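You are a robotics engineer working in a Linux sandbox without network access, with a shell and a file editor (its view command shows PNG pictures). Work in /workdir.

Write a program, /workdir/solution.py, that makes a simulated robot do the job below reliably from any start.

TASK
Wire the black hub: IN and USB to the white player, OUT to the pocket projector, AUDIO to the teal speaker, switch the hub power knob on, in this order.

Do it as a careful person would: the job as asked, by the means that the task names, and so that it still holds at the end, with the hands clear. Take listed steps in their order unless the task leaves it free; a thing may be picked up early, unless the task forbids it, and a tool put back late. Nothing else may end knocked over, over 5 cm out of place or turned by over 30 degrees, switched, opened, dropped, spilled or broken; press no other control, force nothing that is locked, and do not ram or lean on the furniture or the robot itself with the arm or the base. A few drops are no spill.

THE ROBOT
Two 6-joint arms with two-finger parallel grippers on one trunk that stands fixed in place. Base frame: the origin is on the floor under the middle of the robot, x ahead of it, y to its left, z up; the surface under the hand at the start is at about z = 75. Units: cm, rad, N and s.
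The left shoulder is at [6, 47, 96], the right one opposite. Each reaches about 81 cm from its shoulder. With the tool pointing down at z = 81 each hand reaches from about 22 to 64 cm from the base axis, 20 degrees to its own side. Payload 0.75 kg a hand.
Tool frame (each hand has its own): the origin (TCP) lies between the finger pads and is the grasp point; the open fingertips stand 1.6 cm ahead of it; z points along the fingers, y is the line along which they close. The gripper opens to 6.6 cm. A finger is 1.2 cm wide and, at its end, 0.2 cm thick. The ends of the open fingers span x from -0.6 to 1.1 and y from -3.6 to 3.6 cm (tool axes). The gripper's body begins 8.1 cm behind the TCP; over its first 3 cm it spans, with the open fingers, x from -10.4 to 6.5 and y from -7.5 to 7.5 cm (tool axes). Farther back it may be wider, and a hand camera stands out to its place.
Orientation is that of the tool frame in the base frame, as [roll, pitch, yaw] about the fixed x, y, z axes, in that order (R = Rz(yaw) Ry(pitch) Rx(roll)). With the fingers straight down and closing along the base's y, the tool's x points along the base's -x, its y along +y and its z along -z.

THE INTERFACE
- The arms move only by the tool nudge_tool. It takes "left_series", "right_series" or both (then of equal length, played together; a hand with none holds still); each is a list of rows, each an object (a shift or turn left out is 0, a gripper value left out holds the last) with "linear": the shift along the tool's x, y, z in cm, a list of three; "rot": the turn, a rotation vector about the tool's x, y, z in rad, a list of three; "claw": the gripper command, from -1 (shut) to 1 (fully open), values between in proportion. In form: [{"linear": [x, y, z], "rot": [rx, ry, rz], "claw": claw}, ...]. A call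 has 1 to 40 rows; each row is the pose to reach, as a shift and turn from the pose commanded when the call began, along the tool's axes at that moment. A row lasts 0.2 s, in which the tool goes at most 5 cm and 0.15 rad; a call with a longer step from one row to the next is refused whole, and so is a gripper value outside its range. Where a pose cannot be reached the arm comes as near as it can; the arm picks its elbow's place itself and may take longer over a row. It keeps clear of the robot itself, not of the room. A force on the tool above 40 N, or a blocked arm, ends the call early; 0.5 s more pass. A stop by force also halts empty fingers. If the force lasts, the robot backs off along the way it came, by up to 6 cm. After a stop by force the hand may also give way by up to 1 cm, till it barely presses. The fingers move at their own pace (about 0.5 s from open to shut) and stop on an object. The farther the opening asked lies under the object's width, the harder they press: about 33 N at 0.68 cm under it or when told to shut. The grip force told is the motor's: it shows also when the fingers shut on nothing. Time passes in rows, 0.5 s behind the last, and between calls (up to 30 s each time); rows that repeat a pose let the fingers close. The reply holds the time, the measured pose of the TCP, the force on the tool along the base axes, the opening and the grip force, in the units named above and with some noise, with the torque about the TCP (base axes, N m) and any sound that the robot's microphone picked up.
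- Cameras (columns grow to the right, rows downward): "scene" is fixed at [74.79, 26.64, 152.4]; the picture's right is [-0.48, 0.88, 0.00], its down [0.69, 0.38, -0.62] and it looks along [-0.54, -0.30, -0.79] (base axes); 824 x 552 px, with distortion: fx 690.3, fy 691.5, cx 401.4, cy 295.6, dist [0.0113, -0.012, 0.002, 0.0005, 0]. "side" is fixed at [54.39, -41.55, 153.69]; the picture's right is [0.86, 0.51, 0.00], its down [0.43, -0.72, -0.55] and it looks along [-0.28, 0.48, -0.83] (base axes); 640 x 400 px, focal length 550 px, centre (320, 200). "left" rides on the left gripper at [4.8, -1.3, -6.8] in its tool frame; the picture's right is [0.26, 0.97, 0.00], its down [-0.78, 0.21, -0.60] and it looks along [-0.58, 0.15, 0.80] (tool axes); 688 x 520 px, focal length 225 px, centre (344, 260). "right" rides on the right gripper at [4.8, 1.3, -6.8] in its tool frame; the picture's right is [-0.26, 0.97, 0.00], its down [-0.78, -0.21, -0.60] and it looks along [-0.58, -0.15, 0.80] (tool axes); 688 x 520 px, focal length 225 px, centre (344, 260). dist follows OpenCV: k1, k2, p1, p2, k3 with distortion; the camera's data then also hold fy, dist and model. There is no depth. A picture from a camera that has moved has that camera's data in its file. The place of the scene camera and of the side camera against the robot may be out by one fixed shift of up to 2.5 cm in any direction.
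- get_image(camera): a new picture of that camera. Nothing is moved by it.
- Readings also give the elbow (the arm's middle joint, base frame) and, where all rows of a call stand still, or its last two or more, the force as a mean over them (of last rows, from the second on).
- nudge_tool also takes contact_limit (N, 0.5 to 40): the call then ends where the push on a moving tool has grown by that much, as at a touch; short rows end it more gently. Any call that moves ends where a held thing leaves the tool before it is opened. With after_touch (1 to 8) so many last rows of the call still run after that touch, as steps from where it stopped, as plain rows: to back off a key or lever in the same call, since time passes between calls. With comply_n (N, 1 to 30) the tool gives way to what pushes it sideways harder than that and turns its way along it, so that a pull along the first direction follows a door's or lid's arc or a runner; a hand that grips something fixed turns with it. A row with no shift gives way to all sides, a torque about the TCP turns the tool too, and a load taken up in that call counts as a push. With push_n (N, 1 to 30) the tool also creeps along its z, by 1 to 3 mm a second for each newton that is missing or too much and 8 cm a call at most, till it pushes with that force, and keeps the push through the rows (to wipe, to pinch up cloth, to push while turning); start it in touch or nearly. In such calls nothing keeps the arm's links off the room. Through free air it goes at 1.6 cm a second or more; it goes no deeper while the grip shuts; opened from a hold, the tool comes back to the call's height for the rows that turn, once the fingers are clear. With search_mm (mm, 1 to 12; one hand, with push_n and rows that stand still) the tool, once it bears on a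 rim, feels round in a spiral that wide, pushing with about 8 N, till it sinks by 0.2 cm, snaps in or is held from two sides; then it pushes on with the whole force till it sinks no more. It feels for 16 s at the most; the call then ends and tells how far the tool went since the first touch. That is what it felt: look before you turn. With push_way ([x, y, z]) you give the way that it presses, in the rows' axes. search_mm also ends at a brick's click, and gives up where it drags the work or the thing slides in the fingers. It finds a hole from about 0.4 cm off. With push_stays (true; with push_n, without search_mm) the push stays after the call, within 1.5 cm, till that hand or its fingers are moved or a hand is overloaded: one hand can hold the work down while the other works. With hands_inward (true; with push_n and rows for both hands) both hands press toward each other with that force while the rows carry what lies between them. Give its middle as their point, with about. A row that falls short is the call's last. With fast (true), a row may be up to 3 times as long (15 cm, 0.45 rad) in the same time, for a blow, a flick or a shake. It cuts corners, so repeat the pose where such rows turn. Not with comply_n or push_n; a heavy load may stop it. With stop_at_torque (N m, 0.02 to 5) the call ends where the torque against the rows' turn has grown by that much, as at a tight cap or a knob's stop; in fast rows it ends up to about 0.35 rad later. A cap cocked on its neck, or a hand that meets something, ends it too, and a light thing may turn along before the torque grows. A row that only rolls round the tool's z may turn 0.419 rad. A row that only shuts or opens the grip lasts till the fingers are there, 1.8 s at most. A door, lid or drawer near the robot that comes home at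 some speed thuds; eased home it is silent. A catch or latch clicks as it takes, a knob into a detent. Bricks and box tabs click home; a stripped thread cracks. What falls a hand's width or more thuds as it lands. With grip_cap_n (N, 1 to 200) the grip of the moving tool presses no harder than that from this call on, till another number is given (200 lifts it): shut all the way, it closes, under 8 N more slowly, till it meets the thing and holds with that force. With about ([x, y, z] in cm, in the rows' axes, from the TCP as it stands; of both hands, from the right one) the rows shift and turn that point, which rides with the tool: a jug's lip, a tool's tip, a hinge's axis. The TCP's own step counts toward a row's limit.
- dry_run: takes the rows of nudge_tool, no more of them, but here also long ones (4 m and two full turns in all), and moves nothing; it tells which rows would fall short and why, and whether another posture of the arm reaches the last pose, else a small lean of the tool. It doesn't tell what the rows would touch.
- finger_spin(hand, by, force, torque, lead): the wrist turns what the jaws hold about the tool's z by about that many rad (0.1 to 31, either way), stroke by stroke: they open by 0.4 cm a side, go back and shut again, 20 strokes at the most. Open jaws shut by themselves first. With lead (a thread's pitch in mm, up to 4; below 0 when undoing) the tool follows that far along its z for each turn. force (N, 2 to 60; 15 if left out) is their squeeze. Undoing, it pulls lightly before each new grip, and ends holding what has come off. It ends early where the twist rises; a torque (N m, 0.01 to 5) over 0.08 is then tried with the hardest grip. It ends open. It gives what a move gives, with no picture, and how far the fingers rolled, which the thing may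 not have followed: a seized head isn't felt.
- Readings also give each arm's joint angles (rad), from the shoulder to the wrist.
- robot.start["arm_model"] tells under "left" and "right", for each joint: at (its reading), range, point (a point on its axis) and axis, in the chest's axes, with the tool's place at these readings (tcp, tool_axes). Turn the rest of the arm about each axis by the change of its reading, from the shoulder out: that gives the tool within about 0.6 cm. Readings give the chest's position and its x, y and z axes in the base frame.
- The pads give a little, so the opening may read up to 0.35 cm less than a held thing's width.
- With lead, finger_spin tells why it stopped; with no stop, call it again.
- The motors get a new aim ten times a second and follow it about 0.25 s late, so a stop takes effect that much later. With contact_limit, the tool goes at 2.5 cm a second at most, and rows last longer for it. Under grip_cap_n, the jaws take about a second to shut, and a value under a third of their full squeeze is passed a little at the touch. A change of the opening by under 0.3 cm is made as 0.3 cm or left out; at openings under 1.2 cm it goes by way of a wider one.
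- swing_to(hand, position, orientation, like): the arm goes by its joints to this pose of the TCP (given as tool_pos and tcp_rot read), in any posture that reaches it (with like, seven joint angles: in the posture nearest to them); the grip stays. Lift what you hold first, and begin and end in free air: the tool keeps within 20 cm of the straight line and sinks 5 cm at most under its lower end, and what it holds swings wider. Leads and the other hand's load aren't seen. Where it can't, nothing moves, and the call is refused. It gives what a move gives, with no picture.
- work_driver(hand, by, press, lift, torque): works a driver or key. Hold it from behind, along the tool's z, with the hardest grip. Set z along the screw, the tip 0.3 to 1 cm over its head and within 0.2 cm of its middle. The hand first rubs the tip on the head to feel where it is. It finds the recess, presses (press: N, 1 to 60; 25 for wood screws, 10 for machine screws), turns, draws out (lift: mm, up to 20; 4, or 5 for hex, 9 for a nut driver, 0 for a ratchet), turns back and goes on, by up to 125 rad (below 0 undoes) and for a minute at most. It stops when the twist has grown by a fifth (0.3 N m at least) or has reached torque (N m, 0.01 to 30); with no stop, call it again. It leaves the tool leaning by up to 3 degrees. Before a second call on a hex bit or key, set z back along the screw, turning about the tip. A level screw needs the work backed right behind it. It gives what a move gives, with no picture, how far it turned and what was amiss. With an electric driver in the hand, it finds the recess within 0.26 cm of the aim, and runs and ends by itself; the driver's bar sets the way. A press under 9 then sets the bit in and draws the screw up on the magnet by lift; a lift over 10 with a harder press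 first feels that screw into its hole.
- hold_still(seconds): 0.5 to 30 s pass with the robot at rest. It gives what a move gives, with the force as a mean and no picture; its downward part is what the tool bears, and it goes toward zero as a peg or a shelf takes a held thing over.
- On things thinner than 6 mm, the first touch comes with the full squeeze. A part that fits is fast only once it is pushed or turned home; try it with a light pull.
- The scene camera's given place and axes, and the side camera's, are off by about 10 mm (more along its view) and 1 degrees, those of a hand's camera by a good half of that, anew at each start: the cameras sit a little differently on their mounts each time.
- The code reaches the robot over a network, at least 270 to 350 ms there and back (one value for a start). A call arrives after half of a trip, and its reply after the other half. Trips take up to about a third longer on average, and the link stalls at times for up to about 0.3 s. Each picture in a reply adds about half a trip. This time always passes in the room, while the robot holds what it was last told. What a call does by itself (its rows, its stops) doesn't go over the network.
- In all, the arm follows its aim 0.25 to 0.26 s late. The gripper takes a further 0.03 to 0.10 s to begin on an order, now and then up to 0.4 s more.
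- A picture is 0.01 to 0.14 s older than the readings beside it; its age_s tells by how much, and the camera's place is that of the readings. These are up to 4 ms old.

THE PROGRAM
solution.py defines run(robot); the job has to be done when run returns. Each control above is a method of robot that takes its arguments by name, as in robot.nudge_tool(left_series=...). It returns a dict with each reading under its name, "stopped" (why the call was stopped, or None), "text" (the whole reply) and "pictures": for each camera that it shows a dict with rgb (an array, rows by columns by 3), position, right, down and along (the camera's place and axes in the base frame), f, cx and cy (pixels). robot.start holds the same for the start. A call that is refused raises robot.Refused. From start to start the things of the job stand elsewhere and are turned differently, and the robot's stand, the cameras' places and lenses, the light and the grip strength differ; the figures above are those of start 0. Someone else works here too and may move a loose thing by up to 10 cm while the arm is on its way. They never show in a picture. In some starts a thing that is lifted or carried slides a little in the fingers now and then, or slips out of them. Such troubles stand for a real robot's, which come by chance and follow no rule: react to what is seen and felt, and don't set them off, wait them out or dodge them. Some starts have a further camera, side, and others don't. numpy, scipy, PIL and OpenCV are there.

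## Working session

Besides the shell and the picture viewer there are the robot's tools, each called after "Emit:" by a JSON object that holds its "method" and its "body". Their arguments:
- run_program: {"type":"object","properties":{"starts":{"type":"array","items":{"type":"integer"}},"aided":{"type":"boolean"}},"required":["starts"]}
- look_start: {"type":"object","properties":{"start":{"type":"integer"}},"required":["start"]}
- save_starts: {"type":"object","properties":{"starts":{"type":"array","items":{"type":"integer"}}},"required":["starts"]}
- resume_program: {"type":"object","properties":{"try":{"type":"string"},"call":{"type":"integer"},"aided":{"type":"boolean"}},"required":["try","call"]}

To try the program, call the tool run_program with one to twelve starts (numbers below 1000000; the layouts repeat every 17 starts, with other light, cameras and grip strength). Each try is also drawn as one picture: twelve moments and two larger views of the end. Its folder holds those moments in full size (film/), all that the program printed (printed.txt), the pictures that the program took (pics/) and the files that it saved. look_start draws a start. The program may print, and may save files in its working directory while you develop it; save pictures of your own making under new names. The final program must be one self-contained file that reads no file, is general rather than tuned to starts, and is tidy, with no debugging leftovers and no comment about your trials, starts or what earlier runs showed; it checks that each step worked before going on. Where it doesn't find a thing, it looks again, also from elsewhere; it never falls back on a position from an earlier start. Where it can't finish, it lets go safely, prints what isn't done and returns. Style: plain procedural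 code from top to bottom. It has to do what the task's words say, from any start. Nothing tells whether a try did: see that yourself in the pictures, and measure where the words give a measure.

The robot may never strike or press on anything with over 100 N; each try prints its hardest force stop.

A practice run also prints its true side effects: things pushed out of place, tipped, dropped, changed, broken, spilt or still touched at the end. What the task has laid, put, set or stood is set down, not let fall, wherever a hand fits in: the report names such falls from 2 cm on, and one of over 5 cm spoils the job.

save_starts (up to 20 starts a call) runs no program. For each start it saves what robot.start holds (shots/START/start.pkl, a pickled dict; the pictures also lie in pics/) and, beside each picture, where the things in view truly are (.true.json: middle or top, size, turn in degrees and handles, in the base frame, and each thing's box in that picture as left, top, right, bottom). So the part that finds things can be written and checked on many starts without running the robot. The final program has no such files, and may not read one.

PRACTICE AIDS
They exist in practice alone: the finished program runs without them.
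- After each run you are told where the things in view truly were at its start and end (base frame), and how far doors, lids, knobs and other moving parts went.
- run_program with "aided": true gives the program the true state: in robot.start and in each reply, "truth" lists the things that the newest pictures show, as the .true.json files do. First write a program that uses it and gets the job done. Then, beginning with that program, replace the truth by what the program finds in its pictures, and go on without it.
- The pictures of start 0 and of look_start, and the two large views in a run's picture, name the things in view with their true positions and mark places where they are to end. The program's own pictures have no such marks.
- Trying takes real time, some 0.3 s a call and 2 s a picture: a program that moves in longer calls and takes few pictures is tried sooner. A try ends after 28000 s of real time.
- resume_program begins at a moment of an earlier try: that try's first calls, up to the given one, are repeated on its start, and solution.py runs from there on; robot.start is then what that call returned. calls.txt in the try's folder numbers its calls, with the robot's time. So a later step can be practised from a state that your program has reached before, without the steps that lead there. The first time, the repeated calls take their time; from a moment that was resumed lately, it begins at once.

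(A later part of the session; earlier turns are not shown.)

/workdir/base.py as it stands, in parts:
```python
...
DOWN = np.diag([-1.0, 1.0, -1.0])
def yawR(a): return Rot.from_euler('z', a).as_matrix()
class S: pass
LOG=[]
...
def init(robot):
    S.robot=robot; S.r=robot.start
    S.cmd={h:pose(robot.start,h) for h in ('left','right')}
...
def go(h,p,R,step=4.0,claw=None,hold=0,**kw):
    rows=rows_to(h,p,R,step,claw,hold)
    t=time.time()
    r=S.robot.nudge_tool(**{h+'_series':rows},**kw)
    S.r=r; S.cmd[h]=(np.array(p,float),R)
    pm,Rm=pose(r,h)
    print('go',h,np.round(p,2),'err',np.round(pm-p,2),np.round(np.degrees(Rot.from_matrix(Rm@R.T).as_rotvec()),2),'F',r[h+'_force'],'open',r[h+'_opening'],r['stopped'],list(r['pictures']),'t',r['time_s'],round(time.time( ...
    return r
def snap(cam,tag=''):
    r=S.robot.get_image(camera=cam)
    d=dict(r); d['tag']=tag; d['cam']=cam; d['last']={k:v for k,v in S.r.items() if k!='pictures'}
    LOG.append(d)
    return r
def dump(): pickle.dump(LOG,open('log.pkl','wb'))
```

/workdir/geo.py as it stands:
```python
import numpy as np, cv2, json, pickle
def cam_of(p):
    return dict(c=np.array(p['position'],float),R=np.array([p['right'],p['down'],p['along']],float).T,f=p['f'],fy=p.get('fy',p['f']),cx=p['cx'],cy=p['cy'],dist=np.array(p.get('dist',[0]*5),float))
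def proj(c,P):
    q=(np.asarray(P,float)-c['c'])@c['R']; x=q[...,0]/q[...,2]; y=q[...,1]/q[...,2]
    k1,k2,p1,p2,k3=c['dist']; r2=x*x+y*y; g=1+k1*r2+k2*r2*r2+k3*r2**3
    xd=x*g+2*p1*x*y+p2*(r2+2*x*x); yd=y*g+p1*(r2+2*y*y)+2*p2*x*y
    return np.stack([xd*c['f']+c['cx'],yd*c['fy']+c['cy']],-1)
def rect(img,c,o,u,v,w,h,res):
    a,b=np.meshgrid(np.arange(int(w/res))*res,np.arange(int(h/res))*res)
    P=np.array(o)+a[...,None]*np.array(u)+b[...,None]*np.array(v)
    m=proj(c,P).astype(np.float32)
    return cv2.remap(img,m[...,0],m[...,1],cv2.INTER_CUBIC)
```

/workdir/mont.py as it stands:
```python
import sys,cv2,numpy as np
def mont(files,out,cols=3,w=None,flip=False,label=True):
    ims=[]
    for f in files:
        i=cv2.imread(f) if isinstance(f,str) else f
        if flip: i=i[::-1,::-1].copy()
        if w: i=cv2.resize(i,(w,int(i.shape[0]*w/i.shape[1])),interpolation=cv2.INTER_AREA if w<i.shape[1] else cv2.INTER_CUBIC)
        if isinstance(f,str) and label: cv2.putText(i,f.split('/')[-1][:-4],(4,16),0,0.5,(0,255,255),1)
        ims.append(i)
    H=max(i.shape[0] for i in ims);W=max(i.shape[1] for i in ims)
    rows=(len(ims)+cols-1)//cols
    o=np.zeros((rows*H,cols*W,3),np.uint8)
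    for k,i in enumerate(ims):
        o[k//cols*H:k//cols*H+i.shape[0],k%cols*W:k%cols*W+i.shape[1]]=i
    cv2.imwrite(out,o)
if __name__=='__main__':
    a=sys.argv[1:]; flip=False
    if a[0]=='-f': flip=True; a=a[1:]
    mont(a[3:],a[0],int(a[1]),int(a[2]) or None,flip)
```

View /workdir/v/a.png

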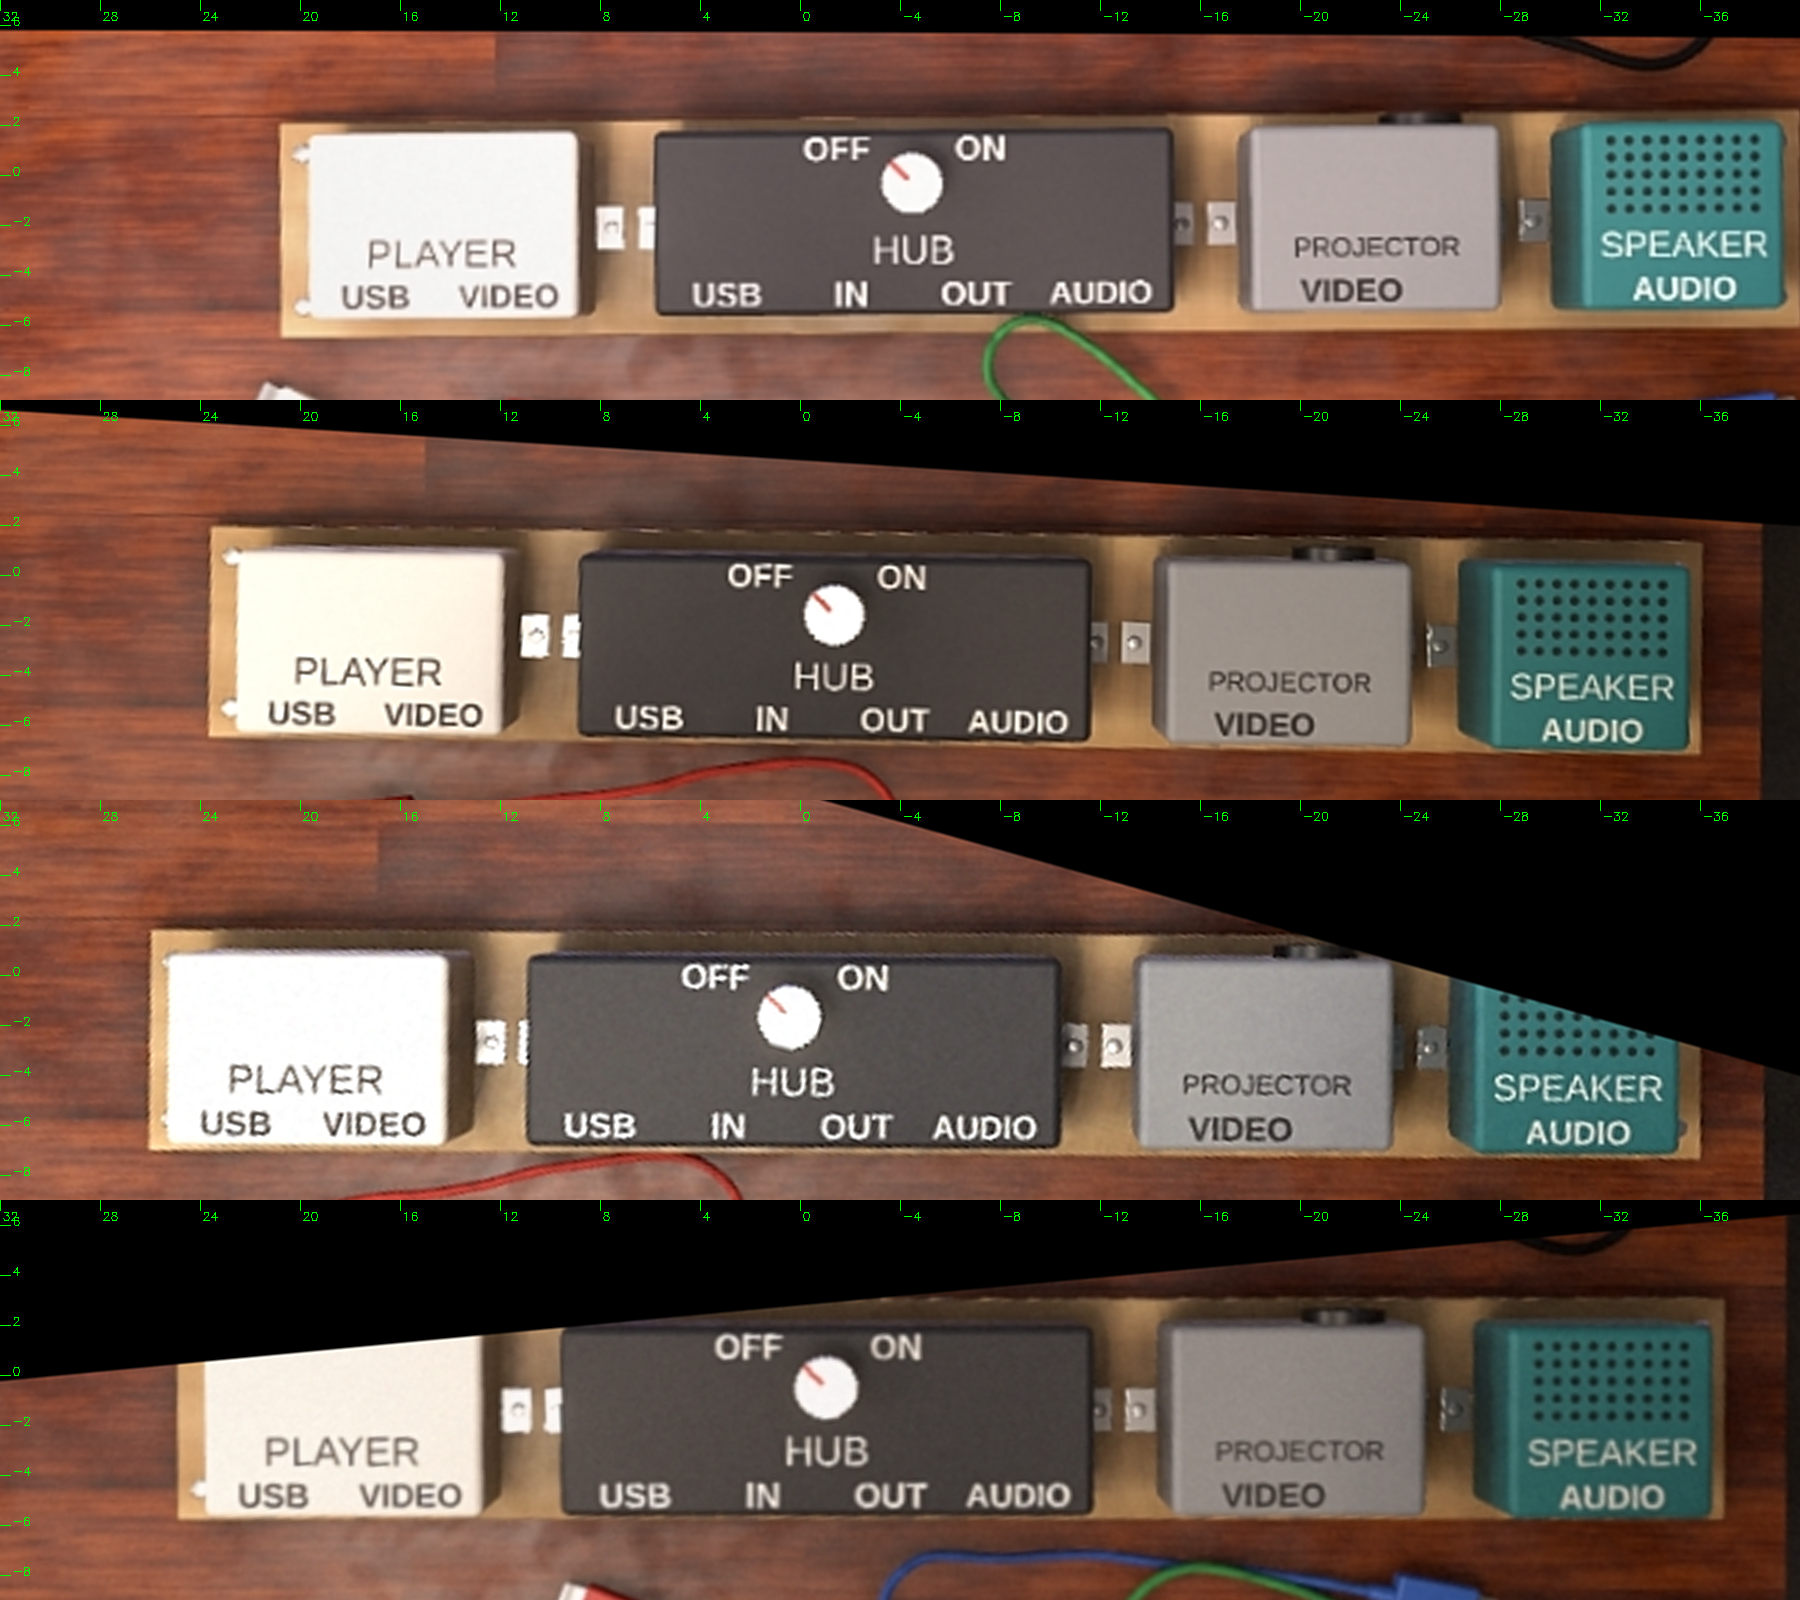

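```bash
cd /workdir; find / -iname "*.ttf" -o -iname "*.otf" 2>/dev/null | head; python3 - <<'E'
from geo import *
from scipy.optimize import least_squares
from scipy.spatial.transform import Rotation as Rot
from mont import mont
import json
# board frame: origin under knob on the table, axes as base.  rough hand picked (flipped px)
P='runs/002_start0/pics/'
obs={
'020_left':{'sIN':(308,240),'sOUT':(412,259),'fIN':(312,264),'tIN':(311,202),'tOUT':(422,220),'tHUB':(371,188),'tOFF':(331,141),'tON':(427,155),'knob':(381,133)},
'018_left':{'sIN':(327,245),'sOUT':(398,259),'fIN':(329,261),'fOUT':(393,274),'tIN':(330,221),'tOUT':(405,233),'tHUB':(371,208),'tOFF':(341,172),'tON':(411,183),'knob':(378,171),'sPU':(94,202),'fPU':(114,219),'fJV':(611,317)},
'003_left':{'sPU':(313,284),'sPV':(364,293),'fPU':(314,293),'fPV':(362,302),'tPU':(315,268),'tPV':(367,277),'sIN':(506,324),'fIN':(494,330),'sOUT':(562,335),'fOUT':(545,341),'tOUT':(572,319),'tAUD':(633,331),'fAUD':(600,352),'sAUD':(621,348)},
'006_left':{'sPU':(323,252),'sPV':(399,267),'fPU':(323,268),'fPV':(394,283),'tPU':(326,227),'tPV':(406,241),'sIN':(622,309),'fIN':(594,321)},
'012_left':{'sUSB':(386,256),'fUSB':(381,272),'tUSB':(391,229),'tOFF':(454,188),'fAUD':(597,315),'sPV':(254,210)},
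'044_right':{'sOUT':(272,257),'fOUT':(279,275),'tOUT':(264,227),'tAUD':(347,211),'sAUD':(351,242),'fAUD':(350,262),'tON':(266,178),'fSA':(605,210),'fUSB':(110,311)},
'038_right':{'sJV':(350,245),'fJV':(349,265),'tJV':(346,216),'fOUT':(112,308),'fIN':(22,327)},
'040_right':{'sJV':(367,225),'fJV':(362,255),'tJV':(361,181),'sSA':(607,188),'fSA':(576,219),'tON':(28,156)},
'032_right':{'sSA':(393,238),'fSA':(387,257),'tSA':(394,203),'fAUD':(14,321)},
'055_right':{'sSA':(361,237),'fSA':(359,249),'tSA':(361,218),'sJV':(261,254),'tJV':(256,239),'sUSB':(20,294),'fUSB':(39,304)},
}
Y={'USB':7.5,'IN':2.5,'OUT':-2.5,'AUD':-7.5,'PU':21.55,'PV':16.2,'JV':-17.5,'SA':-30.6}
def pts(m):
    xf,zs,zl,xt,zp,zj,zk=m
    d={'knob':(0,0,7.8),'tOFF':(xf+6.6,3.1,6.2),'tON':(xf+6.6,-2.7,6.2),'tHUB':(xf+2.6,0,6.2)}
    for k,y in Y.items():
        d['s'+k]=(xf,y,zs); d['f'+k]=(xf,y,zl); d['t'+k]=(xf+xt,y,{'P':zp,'J':zj,'S':zk}.get(k[0],6.2))
    return d
cams={k:cam_of(json.load(open(P+k+'.json'))) for k in obs}
for c in cams.values(): c['c']=c['c']-[52,4,75]
def mk(k,x):
    c=dict(cams[k]); c['c']=c['c']+x[:3]; c['R']=Rot.from_rotvec(x[3:]).as_matrix()@c['R']; return c
def res(x):
    d=pts(x[:7]); r=[]
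    for i,k in enumerate(obs):
        c=mk(k,x[7+6*i:13+6*i])
        for n,(u,v) in obs[k].items(): r+=list(proj(c,d[n])-[687-u,519-v])
        r+=list(x[7+6*i:10+6*i]*0.2)
    return np.array(r)
x=least_squares(res,np.r_[[-5,4,2,.8,6.2,6.2,7],np.zeros(6*len(obs))],loss='soft_l1').x
print(x[:7].round(2),np.abs(res(x)).mean())
ims=[];out={}
for i,k in enumerate(obs):
    e=x[7+6*i:13+6*i]; print(k,e[:3].round(2),np.degrees(e[3:]).round(1)); out[k]=e
    im=cv2.imread(P+k+'.png')
    if k in('020_left','006_left','012_left','044_right','040_right','032_right'):
        y0={'020':10,'006':27,'012':17,'044':5,'040':-11,'032':-20}[k[:3]]
        ims.append(rect(im,mk(k,e),[x[0],y0,7.5],[0,-1,0],[0,0,-1],18,7.5,0.02))
mont(ims,'v/a.png',2)
pickle.dump(out,open('init_e.pkl','wb'))
E
```

```text
[-4.92  4.67  2.69  0.97  6.2   6.22  7.09] 0.4854675443583079
020_left [ 0.06 -0.28  0.56] [-0.6 -0.5 -2.4]
018_left [ 0.27 -0.1   0.71] [-1.5  0.2 -2.5]
003_left [0.89 0.08 0.67] [-1.4  0.5 -3. ]
006_left [ 0.11 -0.04  0.35] [-1.1 -1.6 -2.9]
012_left [ 0.6   0.72 -0.49] [-4.2 -1.8 -4.4]
044_right [ 0.14  1.35 -1.08] [-0.9 -4.7  0.1]
038_right [ 1.19  0.24 -0.93] [ 1.4 -1.3  2.9]
040_right [-0.    0.94 -0.93] [-1.  -4.3  2.2]
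032_right [-1.17  3.06 -0.9 ] [-5.9 -7.6 -1.4]
055_right [-0.12  0.81 -1.32] [-0.9 -6.2  1.5]
```

View /workdir/v/a.png

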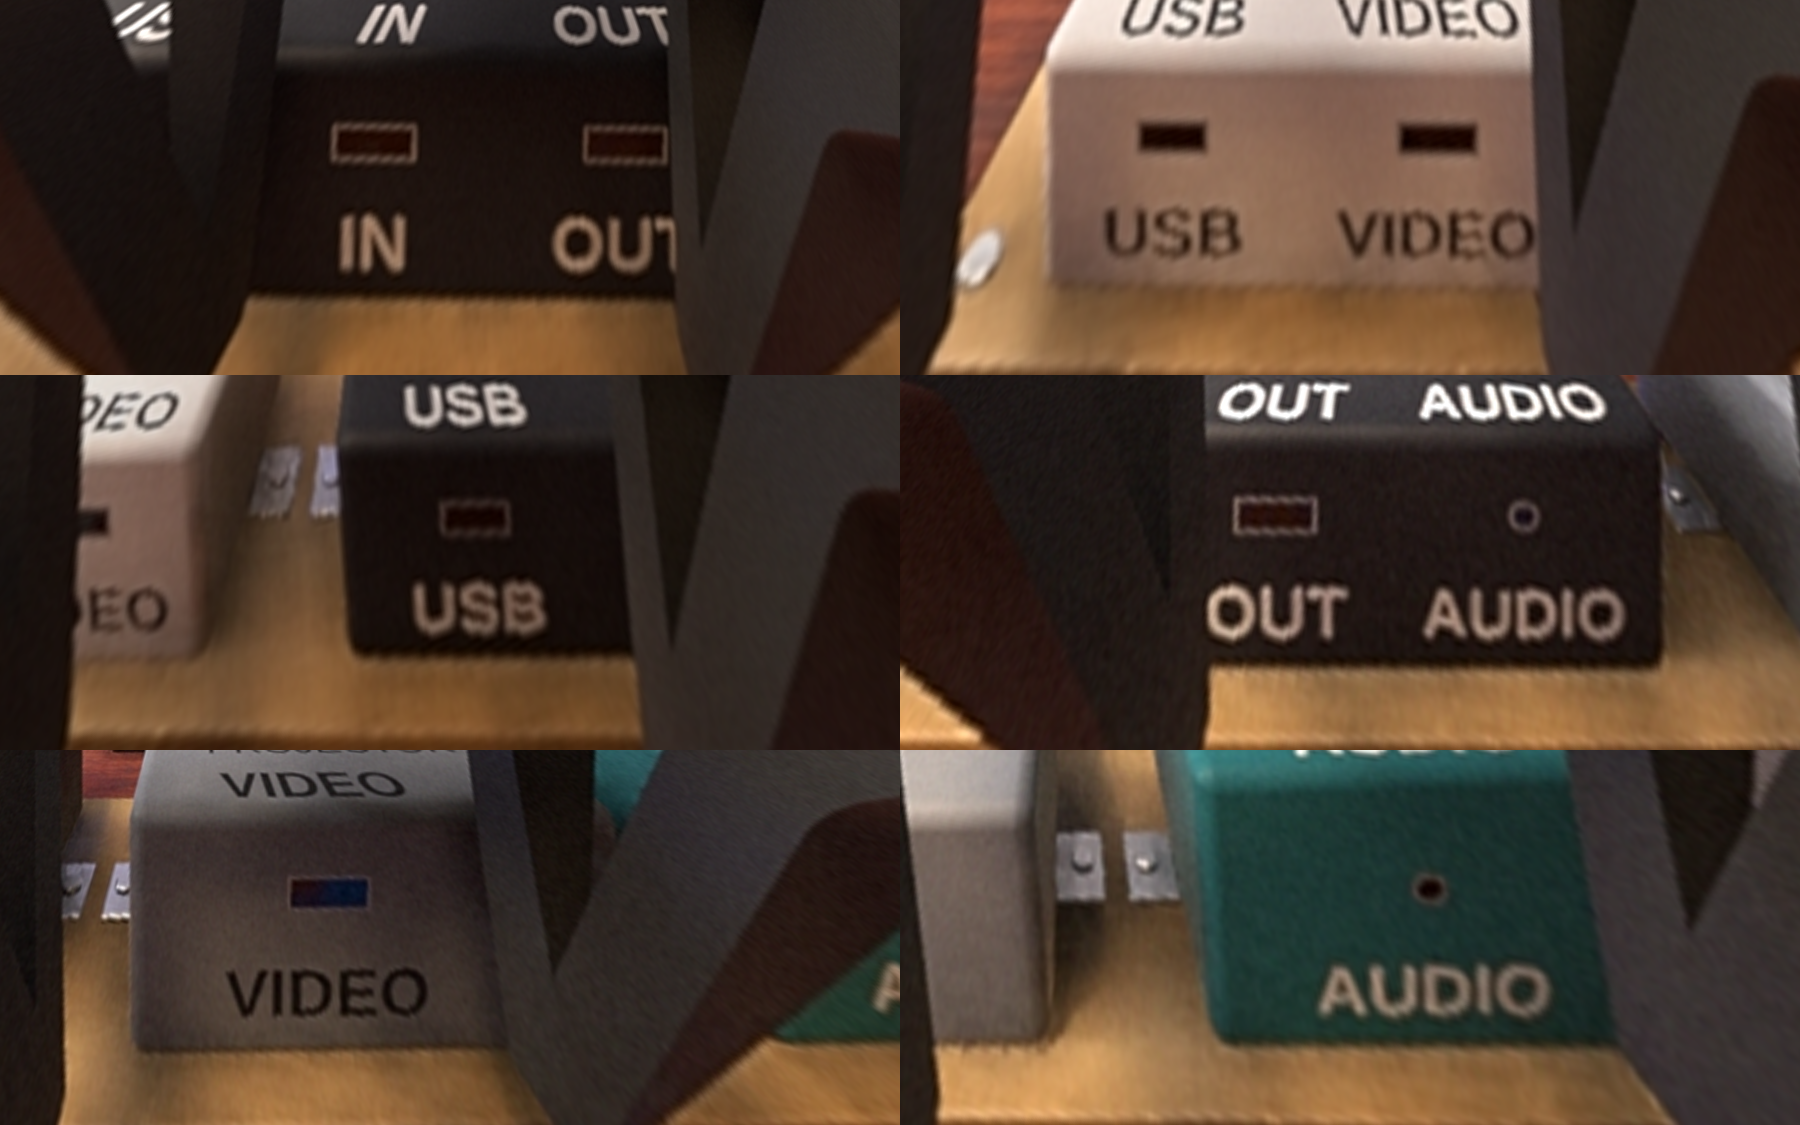

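```bash
cd /workdir; cat base.py > solution.py; cat >> solution.py <<'E'
def tilt(p): return Rot.from_euler('y',-np.radians(p)).as_matrix()
def run(robot):
    init(robot)
    k=[t for t in robot.start['truth'] if 'knob' in t['name']][0]['centre']
    B=np.array([k[0]-5,k[1],75])
    LOG.append({'start':robot.start,'B':B})
    for h,o,sg in (('left','right',1),('right','left',-1)):
        go(o,[30,-30*sg,102],DOWN)
        go(h,B+[-6,8*sg,25],DOWN,hold=1); snap(h)
        go(h,B+[-2,14*sg,18],tilt(15)@DOWN,hold=1); snap(h)
        for c in (-1,-0.65,-0.4,0.2,1):
            go(h,B+[-2,14*sg,18],tilt(15)@DOWN,claw=c,hold=3); snap(h,'claw')
        ys=(21,15,8,2) if sg>0 else (-30,-18,-8,-2)
        for y in ys:
            go(h,B+[-4,y,10],DOWN,hold=1); snap(h)
            go(h,B+[-4,y,5.7],DOWN,hold=1); snap(h)
            go(h,B+[-2,y,10],tilt(15)@DOWN,hold=1); snap(h)
            go(h,B+[-9,y,10],DOWN,hold=1); snap(h)
        for x,y,z,a in ((-9,20,8,40),(-9,15,6,80),(-16,22,6,40),(-20,24,8,0),(-18,10,12,-30),(-10,5,8,-70)):
            go(h,B+[x,y*sg,z],yawR(np.radians(a*sg))@DOWN,hold=1); snap(h)
        p=B+[-5,8*sg,8]
        go(h,p,DOWN,hold=1); snap(h,'step')
        for ax in (2,1,0):
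            for d in (-.2,-.2,-.2,.2,.2,.2,.4,.4,.4,-.4,-.4,-.4,-.4,-.4):
                p=p+np.eye(3)[ax]*d
                r=go(h,p,DOWN)
                if abs(d)>.3 : snap(h,'step')
                else: LOG.append({'last':{k:v for k,v in r.items() if k!='pictures'},'cam':h,'tag':'nopic'})
                LOG[-1]['cmd']=S.cmd[h]
        go(h,B+[-12,15*sg,20],DOWN)
    dump()
E
sed -i "s/d=dict(r); d\['tag'\]=tag;/d=dict(r); d['cmd']=S.cmd.get(cam); d['tag']=tag;/" solution.py base.py
```

```text
(no output)
```

Emit:
{"method": "run_program", "body": {"starts": [0,3,11], "aided": true}}

```text
start 0: the program ran to its end; ended at 256 s after 256 calls; force stops 0; side effects: none; picture: runs/003_start0/film.png
truly, at the start (base frame, cm): red video lead middle [35.3, 9.6, 75.3]; red video plug middle [42.0, 20.7, 75.6], turned -22.0 degrees; red video plug middle [38.1, 22.3, 75.6], turned -22.0 degrees; white power lead middle [25.7, 12.5, 75.2]; white power plug middle [32.2, 23.8, 75.5], turned -21.0 degrees; white power plug middle [28.2, 25.3, 75.5], turned -21.0 degrees; blue video lead middle [40.1, -4.0, 75.3]; blue video plug middle [43.2, -16.7, 75.6], turned -176.0 degrees; blue video plug middle [39.0, -17.0, 75.6], turned -176.0 degrees; green audio lead middle [26.8, -8.6, 75.3]; green audio plug middle [33.5, -20.1, 75.6], turned -159.0 degrees; green audio plug middle [29.6, -21.6, 75.6], turned -159.0 degrees; hub power knob middle [52.0, 4.0, 82.0], turned to 0.0 degrees (shut 0.0, open 90.0); video lead plug middle [62.0, -7.0, 75.5], turned 0.0 degrees
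truly, at the end (base frame, cm): red video lead middle [35.3, 9.6, 75.3]; red video plug middle [42.0, 20.7, 75.6], turned -22.0 degrees; red video plug middle [38.1, 22.3, 75.6], turned -22.0 degrees; white power lead middle [25.7, 12.5, 75.2]; white power plug middle [32.2, 23.8, 75.5], turned -21.0 degrees; white power plug middle [28.2, 25.3, 75.5], turned -21.0 degrees; blue video lead middle [40.1, -4.0, 75.3]; blue video plug middle [43.2, -16.7, 75.6], turned -176.0 degrees; blue video plug middle [39.0, -17.0, 75.6], turned -176.0 degrees; green audio lead middle [26.8, -8.6, 75.3]; green audio plug middle [33.5, -20.1, 75.6], turned -159.0 degrees; green audio plug middle [29.6, -21.6, 75.6], turned -159.0 degrees; hub power knob middle [52.0, 4.0, 82.0], turned to 0.0 degrees (shut 0.0, open 90.0); video lead plug middle [62.0, -7.0, 75.5], turned 0.0 degrees; purple swab tube middle [32.5, 57.5, 78.7], turned -90.0 degrees; tin lid middle [68.5, 4.5, 77.0], turned -90.0 degrees
truly, parts that move: hub power knob turns from 0 (shut) to 90 (open) degrees: 0 at the start, 0 to 0 on the way, 0 at the end; top desk pedestal drawer slides from 0 (shut) to 455 (open) mm: 0 at the start, 0 to 0 on the way, 0 at the end
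t [42.  -2.8 82.2] err [-0.88 -1.32  0.2 ] [ 0.21 -0.29  0.03] F [-3.7, -4.0, 0.5] open 6.59 None [] t 227.3 0.6
go right [42.  -3.2 82.2] err [-1.01 -1.1  -0.14] [-0.09 -0.    0.09] F [2.0, 2.8, 0.8] open 6.59 None [] t 228.9 0.7
go right [42.  -3.6 82.2] err [-1.11 -1.18 -0.77] [-0.61  0.4  -0.03] F [3.4, 3.5, -0.3] open 6.59 None [] t 230.4 0.6
go right [42.  -4.  82.2] err [-1.28 -1.22 -1.07] [-0.89  0.69 -0.03] F [4.6, 5.4, -2.2] open 6.59 None [] t 231.9 0.6
go right [42.  -4.4 82.2] err [-1.23 -1.24 -1.04] [-0.89  0.69 -0.09] F [3.9, 4.4, -1.5] open 6.59 None [] t 233.5 0.6
go right [42.  -4.8 82.2] err [-1.24 -1.24 -0.95] [-0.84  0.57 -0.09] F [4.1, 4.3, -1.5] open 6.59 None [] t 235.0 1.0
go right [41.8 -4.8 82.2] err [-1.1  -1.33 -0.95] [-0.89  0.69 -0.09] F [3.6, 5.3, -1.0] open 6.59 None [] t 236.6 0.8
go right [41.6 -4.8 82.2] err [-0.98 -1.41 -1.03] [-0.89  0.69 -0.09] F [4.6, 5.0, -0.7] open 6.59 None [] t 237.7 0.5
go right [41.4 -4.8 82.2] err [-1.03 -1.4  -1.02] [-0.89  0.69 -0.03] F [4.6, 4.8, -2.1] open 6.59 None [] t 238.8 0.6
go right [41.6 -4.8 82.2] err [-1.24 -1.39 -1.01] [-0.89  0.69 -0.03] F [0.5, 0.2, -1.7] open 6.59 None [] t 239.8 0.6
go right [41.8 -4.8 82.2] err [-1.43 -1.36 -0.97] [-0.84  0.57 -0.03] F [-0.8, -0.7, -1.3] open 6.59 None [] t 240.9 0.6
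go right [42.  -4.8 82.2] err [-1.32 -1.28 -0.64] [-0.49  0.29 -0.09] F [-2.3, -0.8, -1.0] open 6.59 None [] t 241.9 0.6
go right [42.4 -4.8 82.2] err [-1.23 -1.25 -0.19] [-0.09  0.   -0.09] F [-2.0, -1.3, -0.8] open 6.59 None [] t 243.0 0.5
go right [42.8 -4.8 82.2] err [-1.1  -1.12  0.23] [ 0.21 -0.34 -0.09] F [-4.0, -4.2, -0.2] open 6.59 None [] t 244.5 0.6
go right [43.2 -4.8 82.2] err [-1.17 -1.06  0.25] [ 0.21 -0.34 -0.03] F [-3.3, -3.5, 0.3] open 6.59 None [] t 246.1 0.6
go right [42.8 -4.8 82.2] err [-0.8  -1.14  0.15] [ 0.09 -0.23 -0.03] F [2.1, 2.3, 0.3] open 6.59 None [] t 247.6 0.9
go right [42.4 -4.8 82.2] err [-0.84 -1.26 -0.41] [-0.32  0.17  0.09] F [2.7, 2.5, -0.4] open 6.59 None [] t 249.1 0.6
go right [42.  -4.8 82.2] err [-0.9  -1.34 -0.89] [-0.61  0.52  0.04] F [3.6, 2.9, -1.7] open 6.59 None [] t 250.7 0.6
go right [41.6 -4.8 82.2] err [-0.96 -1.42 -1.09] [-0.89  0.69  0.04] F [3.5, 5.2, -2.1] open 6.59 None [] t 252.2 0.7
go right [41.2 -4.8 82.2] err [-1.   -1.38 -1.06] [-0.89  0.69  0.04] F [4.1, 4.1, -0.9] open 6.59 None [] t 253.8 0.7
go right [ 35. -11.  95.] err [-0.71 -1.02 -0.42] [-0.09 -0.    0.02] F [2.5, 2.9, -0.5] open 6.59 None [] t 255.9 1.0

start 3: the program ran to its end; ended at 249 s after 256 calls; force stops 0; side effects: none; picture: runs/003_start3/film.png
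truly, at the start (base frame, cm): red video lead middle [47.1, 10.2, 75.3]; red video plug middle [47.2, 23.2, 75.6], turned 9.0 degrees; red video plug middle [43.1, 22.5, 75.6], turned 9.0 degrees; white power lead middle [31.8, -0.2, 75.3]; white power plug middle [37.1, 11.7, 75.5], turned -15.0 degrees; white power plug middle [33.0, 12.8, 75.5], turned -15.0 degrees; blue video lead middle [43.3, -20.3, 75.4]; blue video plug middle [46.8, -32.7, 75.6], turned -174.0 degrees; blue video plug middle [42.7, -33.3, 75.6], turned -174.0 degrees; green audio lead middle [40.7, -17.5, 75.6]; green audio plug middle [38.0, -30.8, 75.6], turned 164.0 degrees; green audio plug middle [33.6, -28.4, 75.6], turned 159.0 degrees; hub power knob middle [57.0, -1.0, 82.0], turned to 0.0 degrees (shut 0.0, open 90.0)
truly, at the end (base frame, cm): red video lead middle [47.1, 10.2, 75.3]; red video plug middle [47.2, 23.2, 75.6], turned 9.0 degrees; red video plug middle [43.1, 22.5, 75.6], turned 9.0 degrees; white power lead middle [31.8, -0.2, 75.3]; white power plug middle [37.1, 11.7, 75.5], turned -15.0 degrees; white power plug middle [33.0, 12.8, 75.5], turned -15.0 degrees; blue video lead middle [43.3, -20.3, 75.4]; blue video plug middle [46.8, -32.7, 75.6], turned -174.0 degrees; blue video plug middle [42.7, -33.3, 75.6], turned -174.0 degrees; green audio lead middle [40.7, -17.5, 75.6]; green audio plug middle [38.0, -30.8, 75.6], turned 164.0 degrees; green audio plug middle [33.6, -28.4, 75.6], turned 159.0 degrees; hub power knob middle [57.0, -1.0, 82.0], turned to 0.0 degrees (shut 0.0, open 90.0); video lead plug middle [67.0, -12.0, 75.5], turned 0.0 degrees; tin lid middle [73.5, -0.5, 77.0], turned -90.0 degrees; spares tin middle [73.5, -0.5, 76.1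], turned -90.0 degrees
truly, parts that move: hub power knob turns from 0 (shut) to 90 (open) degrees: 0 at the start, 0 to 0 on the way, 0 at the end; top desk pedestal drawer slides from 0 (shut) to 455 (open) mm: 0 at the start, 0 to 0 on the way, 0 at the end
 t 220.0 0.6
go right [47.  -7.8 82.2] err [-0.63 -1.02  0.  ] [-0.03  0.11  0.09] F [-4.5, -3.7, 0.0] open 6.6 None [] t 221.5 0.6
go right [47.  -8.2 82.2] err [-0.77 -0.77 -0.4 ] [-0.21  0.29  0.09] F [2.7, 2.0, 0.0] open 6.6 None [] t 223.0 0.9
go right [47.  -8.6 82.2] err [-0.93 -0.85 -1.  ] [-0.61  0.8   0.03] F [4.9, 3.6, -1.2] open 6.6 None [] t 224.5 0.6
go right [47.  -9.  82.2] err [-0.98 -0.96 -1.38] [-0.89  1.09  0.1 ] F [4.6, 4.5, -1.5] open 6.6 None [] t 226.0 0.6
go right [47.  -9.4 82.2] err [-1.   -0.93 -1.35] [-0.78  0.97  0.1 ] F [5.2, 4.0, -1.5] open 6.6 None [] t 227.5 0.6
go right [47.  -9.8 82.2] err [-0.99 -0.88 -1.32] [-0.78  0.97  0.04] F [5.1, 4.4, -1.3] open 6.6 None [] t 229.0 0.7
go right [46.8 -9.8 82.2] err [-0.89 -1.01 -1.37] [-0.89  1.09  0.1 ] F [3.3, 4.9, -1.8] open 6.6 None [] t 230.4 0.8
go right [46.6 -9.8 82.2] err [-0.83 -1.11 -1.3 ] [-0.78  0.97  0.1 ] F [5.3, 3.7, -2.0] open 6.6 None [] t 231.5 0.5
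go right [46.4 -9.8 82.2] err [-0.79 -1.1  -1.31] [-0.78  0.97  0.1 ] F [5.4, 5.2, -1.2] open 6.6 None [] t 232.5 0.5
go right [46.6 -9.8 82.2] err [-1.   -1.1  -1.29] [-0.78  0.97  0.1 ] F [-0.5, 1.2, -1.7] open 6.6 None [] t 233.6 0.5
go right [46.8 -9.8 82.2] err [-1.13 -1.07 -1.12] [-0.78  0.97  0.1 ] F [-1.4, -0.5, -1.1] open 6.6 None [] t 234.6 0.8
go right [47.  -9.8 82.2] err [-1.14 -0.99 -0.83] [-0.61  0.8   0.1 ] F [-2.2, -0.8, -1.1] open 6.6 None [] t 235.6 0.6
go right [47.4 -9.8 82.2] err [-0.91 -0.84 -0.06] [-0.09  0.23  0.09] F [-4.0, -3.7, -0.2] open 6.6 None [] t 236.7 0.6
go right [47.8 -9.8 82.2] err [-0.94 -0.76  0.04] [-0.03  0.11  0.09] F [-3.5, -4.4, 0.2] open 6.6 None [] t 238.1 0.6
go right [48.2 -9.8 82.2] err [-0.96 -0.78  0.01] [-0.03  0.11  0.09] F [-4.7, -2.2, 1.0] open 6.6 None [] t 239.7 0.7
go right [47.8 -9.8 82.2] err [-0.67 -0.87 -0.33] [-0.09  0.29  0.09] F [2.3, 1.3, -0.5] open 6.6 None [] t 241.2 0.7
go right [47.4 -9.8 82.2] err [-0.66 -1.07 -0.92] [-0.61  0.69  0.04] F [4.6, 3.9, -0.8] open 6.6 None [] t 242.7 0.6
go right [47.  -9.8 82.2] err [-0.78 -1.15 -1.31] [-0.84  0.97  0.1 ] F [5.1, 5.2, -0.8] open 6.6 None [] t 244.2 0.6
go right [46.6 -9.8 82.2] err [-0.79 -1.12 -1.26] [-0.89  1.09  0.1 ] F [5.1, 4.1, -1.8] open 6.6 None [] t 245.6 0.6
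go right [46.2 -9.8 82.2] err [-0.79 -1.13 -1.24] [-0.78  0.97  0.1 ] F [4.8, 4.8, -1.2] open 6.6 None [] t 247.1 0.8
go right [ 40. -16.  95.] err [-0.56 -0.49 -0.81] [-0.21  0.4   0.09] F [3.2, 3.2, -0.7] open 6.6 None [] t 249.2 0.9

start 11: the program ran to its end; ended at 250 s after 256 calls; force stops 0; side effects: none; picture: runs/003_start11/film.png
truly, at the start (base frame, cm): red video lead middle [37.9, -2.1, 75.4]; red video plug middle [42.5, 9.7, 75.6], turned -9.0 degrees; red video plug middle [38.1, 11.2, 75.6], turned -10.0 degrees; white power lead middle [38.6, 17.2, 75.3]; white power plug middle [42.8, 29.5, 75.5], turned -10.0 degrees; white power plug middle [38.6, 30.3, 75.5], turned -10.0 degrees; blue video lead middle [39.5, -12.1, 75.4]; blue video plug middle [41.3, -25.0, 75.6], turned 176.0 degrees; blue video plug middle [36.9, -24.7, 75.6], turned 179.0 degrees; green audio lead middle [36.9, -21.9, 75.4]; green audio plug middle [36.8, -35.2, 75.6], turned 170.0 degrees; green audio plug middle [32.7, -34.3, 75.6], turned 171.0 degrees; hub power knob middle [52.0, -1.0, 82.0], turned to 0.0 degrees (shut 0.0, open 90.0); video lead plug middle [62.0, -12.0, 75.5], turned 0.0 degrees
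truly, at the end (base frame, cm): red video lead middle [37.9, -2.1, 75.4]; red video plug middle [42.5, 9.7, 75.6], turned -9.0 degrees; red video plug middle [38.1, 11.2, 75.6], turned -10.0 degrees; white power lead middle [38.6, 17.2, 75.3]; white power plug middle [42.8, 29.5, 75.5], turned -10.0 degrees; white power plug middle [38.6, 30.3, 75.5], turned -10.0 degrees; blue video lead middle [39.5, -12.1, 75.4]; blue video plug middle [41.3, -25.0, 75.6], turned 176.0 degrees; blue video plug middle [36.9, -24.7, 75.6], turned 179.0 degrees; green audio lead middle [36.9, -21.9, 75.4]; green audio plug middle [36.8, -35.2, 75.6], turned 170.0 degrees; green audio plug middle [32.7, -34.3, 75.6], turned 171.0 degrees; hub power knob middle [52.0, -1.0, 82.0], turned to 0.0 degrees (shut 0.0, open 90.0); purple swab tube middle [32.5, 52.5, 78.7], turned -90.0 degrees; video lead plug middle [62.0, -12.0, 75.5], turned 0.0 degrees; blue spray bottle middle [29.5, 58.0, 79.1], turned -90.0 degrees
truly, parts that move: hub power knob turns from 0 (shut) to 90 (open) degrees: 0 at the start, 0 to 0 on the way, 0 at the end
 -3.7, 0.1] open 6.6 None [] t 220.5 0.8
go right [42.  -7.8 82.2] err [ 0.06 -0.12  0.19] [0.21 0.11 0.09] F [-2.8, -3.5, -0.9] open 6.6 None [] t 222.0 0.7
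go right [42.  -8.2 82.2] err [0.06 0.28 0.16] [0.21 0.11 0.09] F [1.9, 1.5, 0.4] open 6.6 None [] t 223.5 0.9
go right [42.  -8.6 82.2] err [-0.14  0.25 -0.42] [-0.32  0.57  0.09] F [2.7, 3.4, -1.1] open 6.6 None [] t 225.0 0.6
go right [42.  -9.  82.2] err [-0.27  0.06 -1.06] [-0.78  0.97  0.1 ] F [3.8, 4.3, -2.4] open 6.6 None [] t 226.5 0.6
go right [42.  -9.4 82.2] err [-0.2   0.05 -1.03] [-0.78  0.97  0.1 ] F [4.8, 4.0, -0.2] open 6.6 None [] t 228.1 0.6
go right [42.  -9.8 82.2] err [-0.32  0.1  -0.99] [-0.78  0.97  0.1 ] F [3.8, 4.3, -1.4] open 6.6 None [] t 229.6 0.6
go right [41.8 -9.8 82.2] err [-0.21 -0.03 -0.91] [-0.78  0.97  0.1 ] F [4.4, 3.9, -2.2] open 6.6 None [] t 231.1 0.6
go right [41.6 -9.8 82.2] err [-0.08 -0.11 -0.94] [-0.78  0.97  0.03] F [3.6, 4.5, -0.8] open 6.6 None [] t 232.1 0.5
go right [41.4 -9.8 82.2] err [ 0.01 -0.23 -0.98] [-0.78  0.97  0.03] F [4.0, 3.5, -1.2] open 6.6 None [] t 233.1 0.5
go right [41.6 -9.8 82.2] err [-0.2  -0.22 -0.96] [-0.78  0.97  0.03] F [1.9, 2.7, -1.4] open 6.6 None [] t 234.2 0.6
go right [41.8 -9.8 82.2] err [-0.34 -0.16 -0.87] [-0.72  0.92 -0.03] F [-1.6, -0.7, -1.8] open 6.6 None [] t 235.2 1.0
go right [42.  -9.8 82.2] err [-0.34 -0.11 -0.66] [-0.61  0.8   0.1 ] F [-1.2, -0.4, -1.0] open 6.6 None [] t 236.2 0.6
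go right [42.4 -9.8 82.2] err [-0.29 -0.03 -0.23] [-0.21  0.4   0.09] F [-1.8, -2.7, 0.4] open 6.6 None [] t 237.3 0.6
go right [42.8 -9.8 82.2] err [-0.16  0.03  0.19] [0.21 0.11 0.15] F [-3.4, -2.9, 0.7] open 6.6 None [] t 238.8 0.9
go right [43.2 -9.8 82.2] err [-0.21  0.08  0.25] [0.21 0.11 0.15] F [-4.3, -3.5, 0.3] open 6.6 None [] t 240.3 0.6
go right [42.8 -9.8 82.2] err [0.2  0.08 0.25] [0.21 0.11 0.15] F [1.1, 1.5, 0.1] open 6.6 None [] t 241.9 0.7
go right [42.4 -9.8 82.2] err [ 0.23  0.08 -0.09] [0.03 0.29 0.09] F [2.8, 1.4, 0.3] open 6.6 None [] t 243.4 0.7
go right [42.  -9.8 82.2] err [ 0.1  -0.06 -0.65] [-0.49  0.69 -0.02] F [3.4, 3.1, -1.0] open 6.6 None [] t 244.9 0.7
go right [41.6 -9.8 82.2] err [ 0.1  -0.1  -0.94] [-0.72  0.92 -0.02] F [4.1, 4.0, -1.7] open 6.6 None [] t 246.4 0.6
go right [41.2 -9.8 82.2] err [-0.05 -0.13 -1.05] [-0.72  0.97 -0.02] F [3.9, 4.3, -1.3] open 6.6 None [] t 247.9 0.9
go right [ 35. -16.  95.] err [ 0.1   0.23 -0.42] [-0.09  0.29  0.09] F [1.7, 2.1, 0.0] open 6.6 None [] t 250.0 0.9
```

```bash
cd /workdir; grep "go right" runs/003_start0/printed.txt | cut -c1-110 | sed -n 1,34p; grep -c None runs/003_start0/printed.txt; grep -v None runs/003_start*/printed.txt | head
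```

```text
go right [ 30 -30 102] err [-0.06  0.14 -0.01] [ 0.09  0.29 -0.09] F [1.9, 0.9, 1.1] open 6.59 None [] t 1.8 0
go right [ 41.  -4. 100.] err [-0.3  -0.04  0.29] [0.21 0.11 0.09] F [-3.6, -4.7, -2.8] open 6.59 None [] t 13
go right [ 45. -10.  93.] err [-0.3  -0.09 -0.92] [-0.76  1.3   0.13] F [3.3, 4.4, -0.3] open 6.59 None [] t 1
go right [ 45. -10.  93.] err [-0.22 -0.12 -0.94] [-0.76  0.9   0.12] F [2.9, 3.2, -0.9] open 0.0 None [] t 13
go right [ 45. -10.  93.] err [-0.24 -0.17 -0.94] [-0.81  0.67 -0.01] F [3.1, 3.2, -0.2] open 1.19 None [] t 1
go right [ 45. -10.  93.] err [-0.33 -0.11 -0.89] [-0.48  0.9  -0.03] F [1.1, 1.1, -0.9] open 2.0 None [] t 14
go right [ 45. -10.  93.] err [-0.3  -0.11 -0.85] [-0.48  0.9  -0.03] F [1.0, 1.2, -0.3] open 4.0 None [] t 14
go right [ 45. -10.  93.] err [-0.3  -0.11 -0.8 ] [-0.48  0.79 -0.03] F [1.2, 1.3, -0.6] open 6.59 None [] t 1
go right [ 43. -26.  85.] err [-0.23  0.06 -0.58] [-0.09  1.03 -0.38] F [3.9, 1.0, -1.4] open 6.59 None [] t 1
go right [ 43.  -26.   80.7] err [0.14 0.29 0.39] [ 0.61 -0.29 -0.2 ] F [0.0, 0.4, 1.3] open 6.59 None [] t 15
go right [ 45. -26.  85.] err [-0.1   0.09 -0.49] [ 0.02  1.02 -0.02] F [3.3, 1.5, -0.4] open 6.59 None [] t 1
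go right [ 38. -26.  85.] err [ 0.22  0.19 -0.51] [ 0.03  0.23 -0.21] F [2.5, 2.5, -1.7] open 6.59 None [] t 1
go right [ 43. -14.  85.] err [-0.22 -0.16  0.1 ] [ 0.21 -0.11  0.21] F [-2.5, -2.5, 0.2] open 6.59 None [] t 
go right [ 43.  -14.   80.7] err [-0.01  0.03  0.51] [ 0.38 -0.34  0.21] F [0.3, -0.4, 1.2] open 6.59 None [] 
go right [ 45. -14.  85.] err [-0.21 -0.27 -0.88] [-0.37  0.96 -0.  ] F [3.5, 3.2, -0.9] open 6.59 None [] t 1
go right [ 38. -14.  85.] err [-0.06  0.02 -0.64] [-0.26  0.52  0.02] F [2.1, 1.3, -1.8] open 6.59 None [] t 1
go right [43. -4. 85.] err [ 0.01 -0.13  0.25] [0.09 0.11 0.21] F [-4.2, -4.2, -0.2] open 6.59 None [] t 165.0
go right [43.  -4.  80.7] err [0.13 0.05 0.65] [ 0.32 -0.11  0.21] F [0.0, -0.8, 1.4] open 6.59 None [] t 167.
go right [45. -4. 85.] err [-0.09 -0.19 -1.1 ] [-0.76  1.02  0.01] F [3.7, 5.3, -0.8] open 6.59 None [] t 169.
go right [38. -4. 85.] err [ 0.01  0.05 -1.15] [-0.78  0.23 -0.09] F [3.8, 3.7, -1.4] open 6.59 None [] t 170.
go right [43.  2. 85.] err [-1.08 -1.03  0.15] [ 0.02 -0.29 -0.03] F [-1.8, -3.3, 0.0] open 6.59 None [] t 172
go right [43.   2.  80.7] err [-1.3  -1.29 -0.99] [-1.01  0.4   0.04] F [4.3, 5.7, 0.4] open 6.59 None [] t 17
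go right [45.  2. 85.] err [-1.3  -1.37 -1.47] [-1.26  1.13 -0.  ] F [5.4, 8.2, -0.2] open 6.59 None [] t 176.
go right [38.  2. 85.] err [-1.18 -1.24 -1.34] [-1.01  0.29 -0.09] F [3.6, 6.0, -2.0] open 6.59 None [] t 178.
go right [ 38. -16.  83.] err [-1.17 -1.2  -0.49] [-0.32  0.57 -0.08] F [2.4, 2.7, -1.9] open 6.59 None [] t 1
go right [ 38. -11.  81.] err [-0.91 -1.35  0.27] [ 0.3  -0.04  0.32] F [-3.0, -2.0, 0.4] open 6.59 None [] t 
go right [ 31. -18.  81.] err [-0.85 -1.3  -0.26] [-0.38  0.32 -0.48] F [2.8, 2.4, -1.3] open 6.59 None [] t 1
go right [ 27. -20.  83.] err [-0.82 -1.17 -0.28] [-0.21  0.17 -0.49] F [1.9, 2.9, -1.3] open 6.59 None [] t 1
go right [29. -6. 87.] err [-1.02 -1.5   0.16] [ 0.25 -0.39 -0.17] F [-1.1, -3.8, -0.1] open 6.59 None [] t 19
go right [37. -1. 83.] err [-1.01 -1.16  0.18] [ 0.31 -0.33 -0.07] F [-2.6, -4.3, 0.3] open 6.59 None [] t 193
go right [42. -4. 83.] err [-1.04 -1.16  0.27] [ 0.21 -0.29  0.32] F [-3.1, -3.7, -0.2] open 6.59 None [] t 19
go right [42.  -4.  82.8] err [-1.03 -1.16  0.43] [ 0.21 -0.29  0.21] F [-0.5, -2.4, 1.0] open 6.59 None [] t 
go right [42.  -4.  82.6] err [-1.06 -1.17  0.33] [ 0.03 -0.11  0.21] F [-3.1, -4.1, 0.7] open 6.59 None [] t 
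go right [42.  -4.  82.4] err [-1.01 -1.12  0.51] [ 0.21 -0.29  0.21] F [-0.9, -1.7, 1.0] open 6.59 None [] t 
148
```

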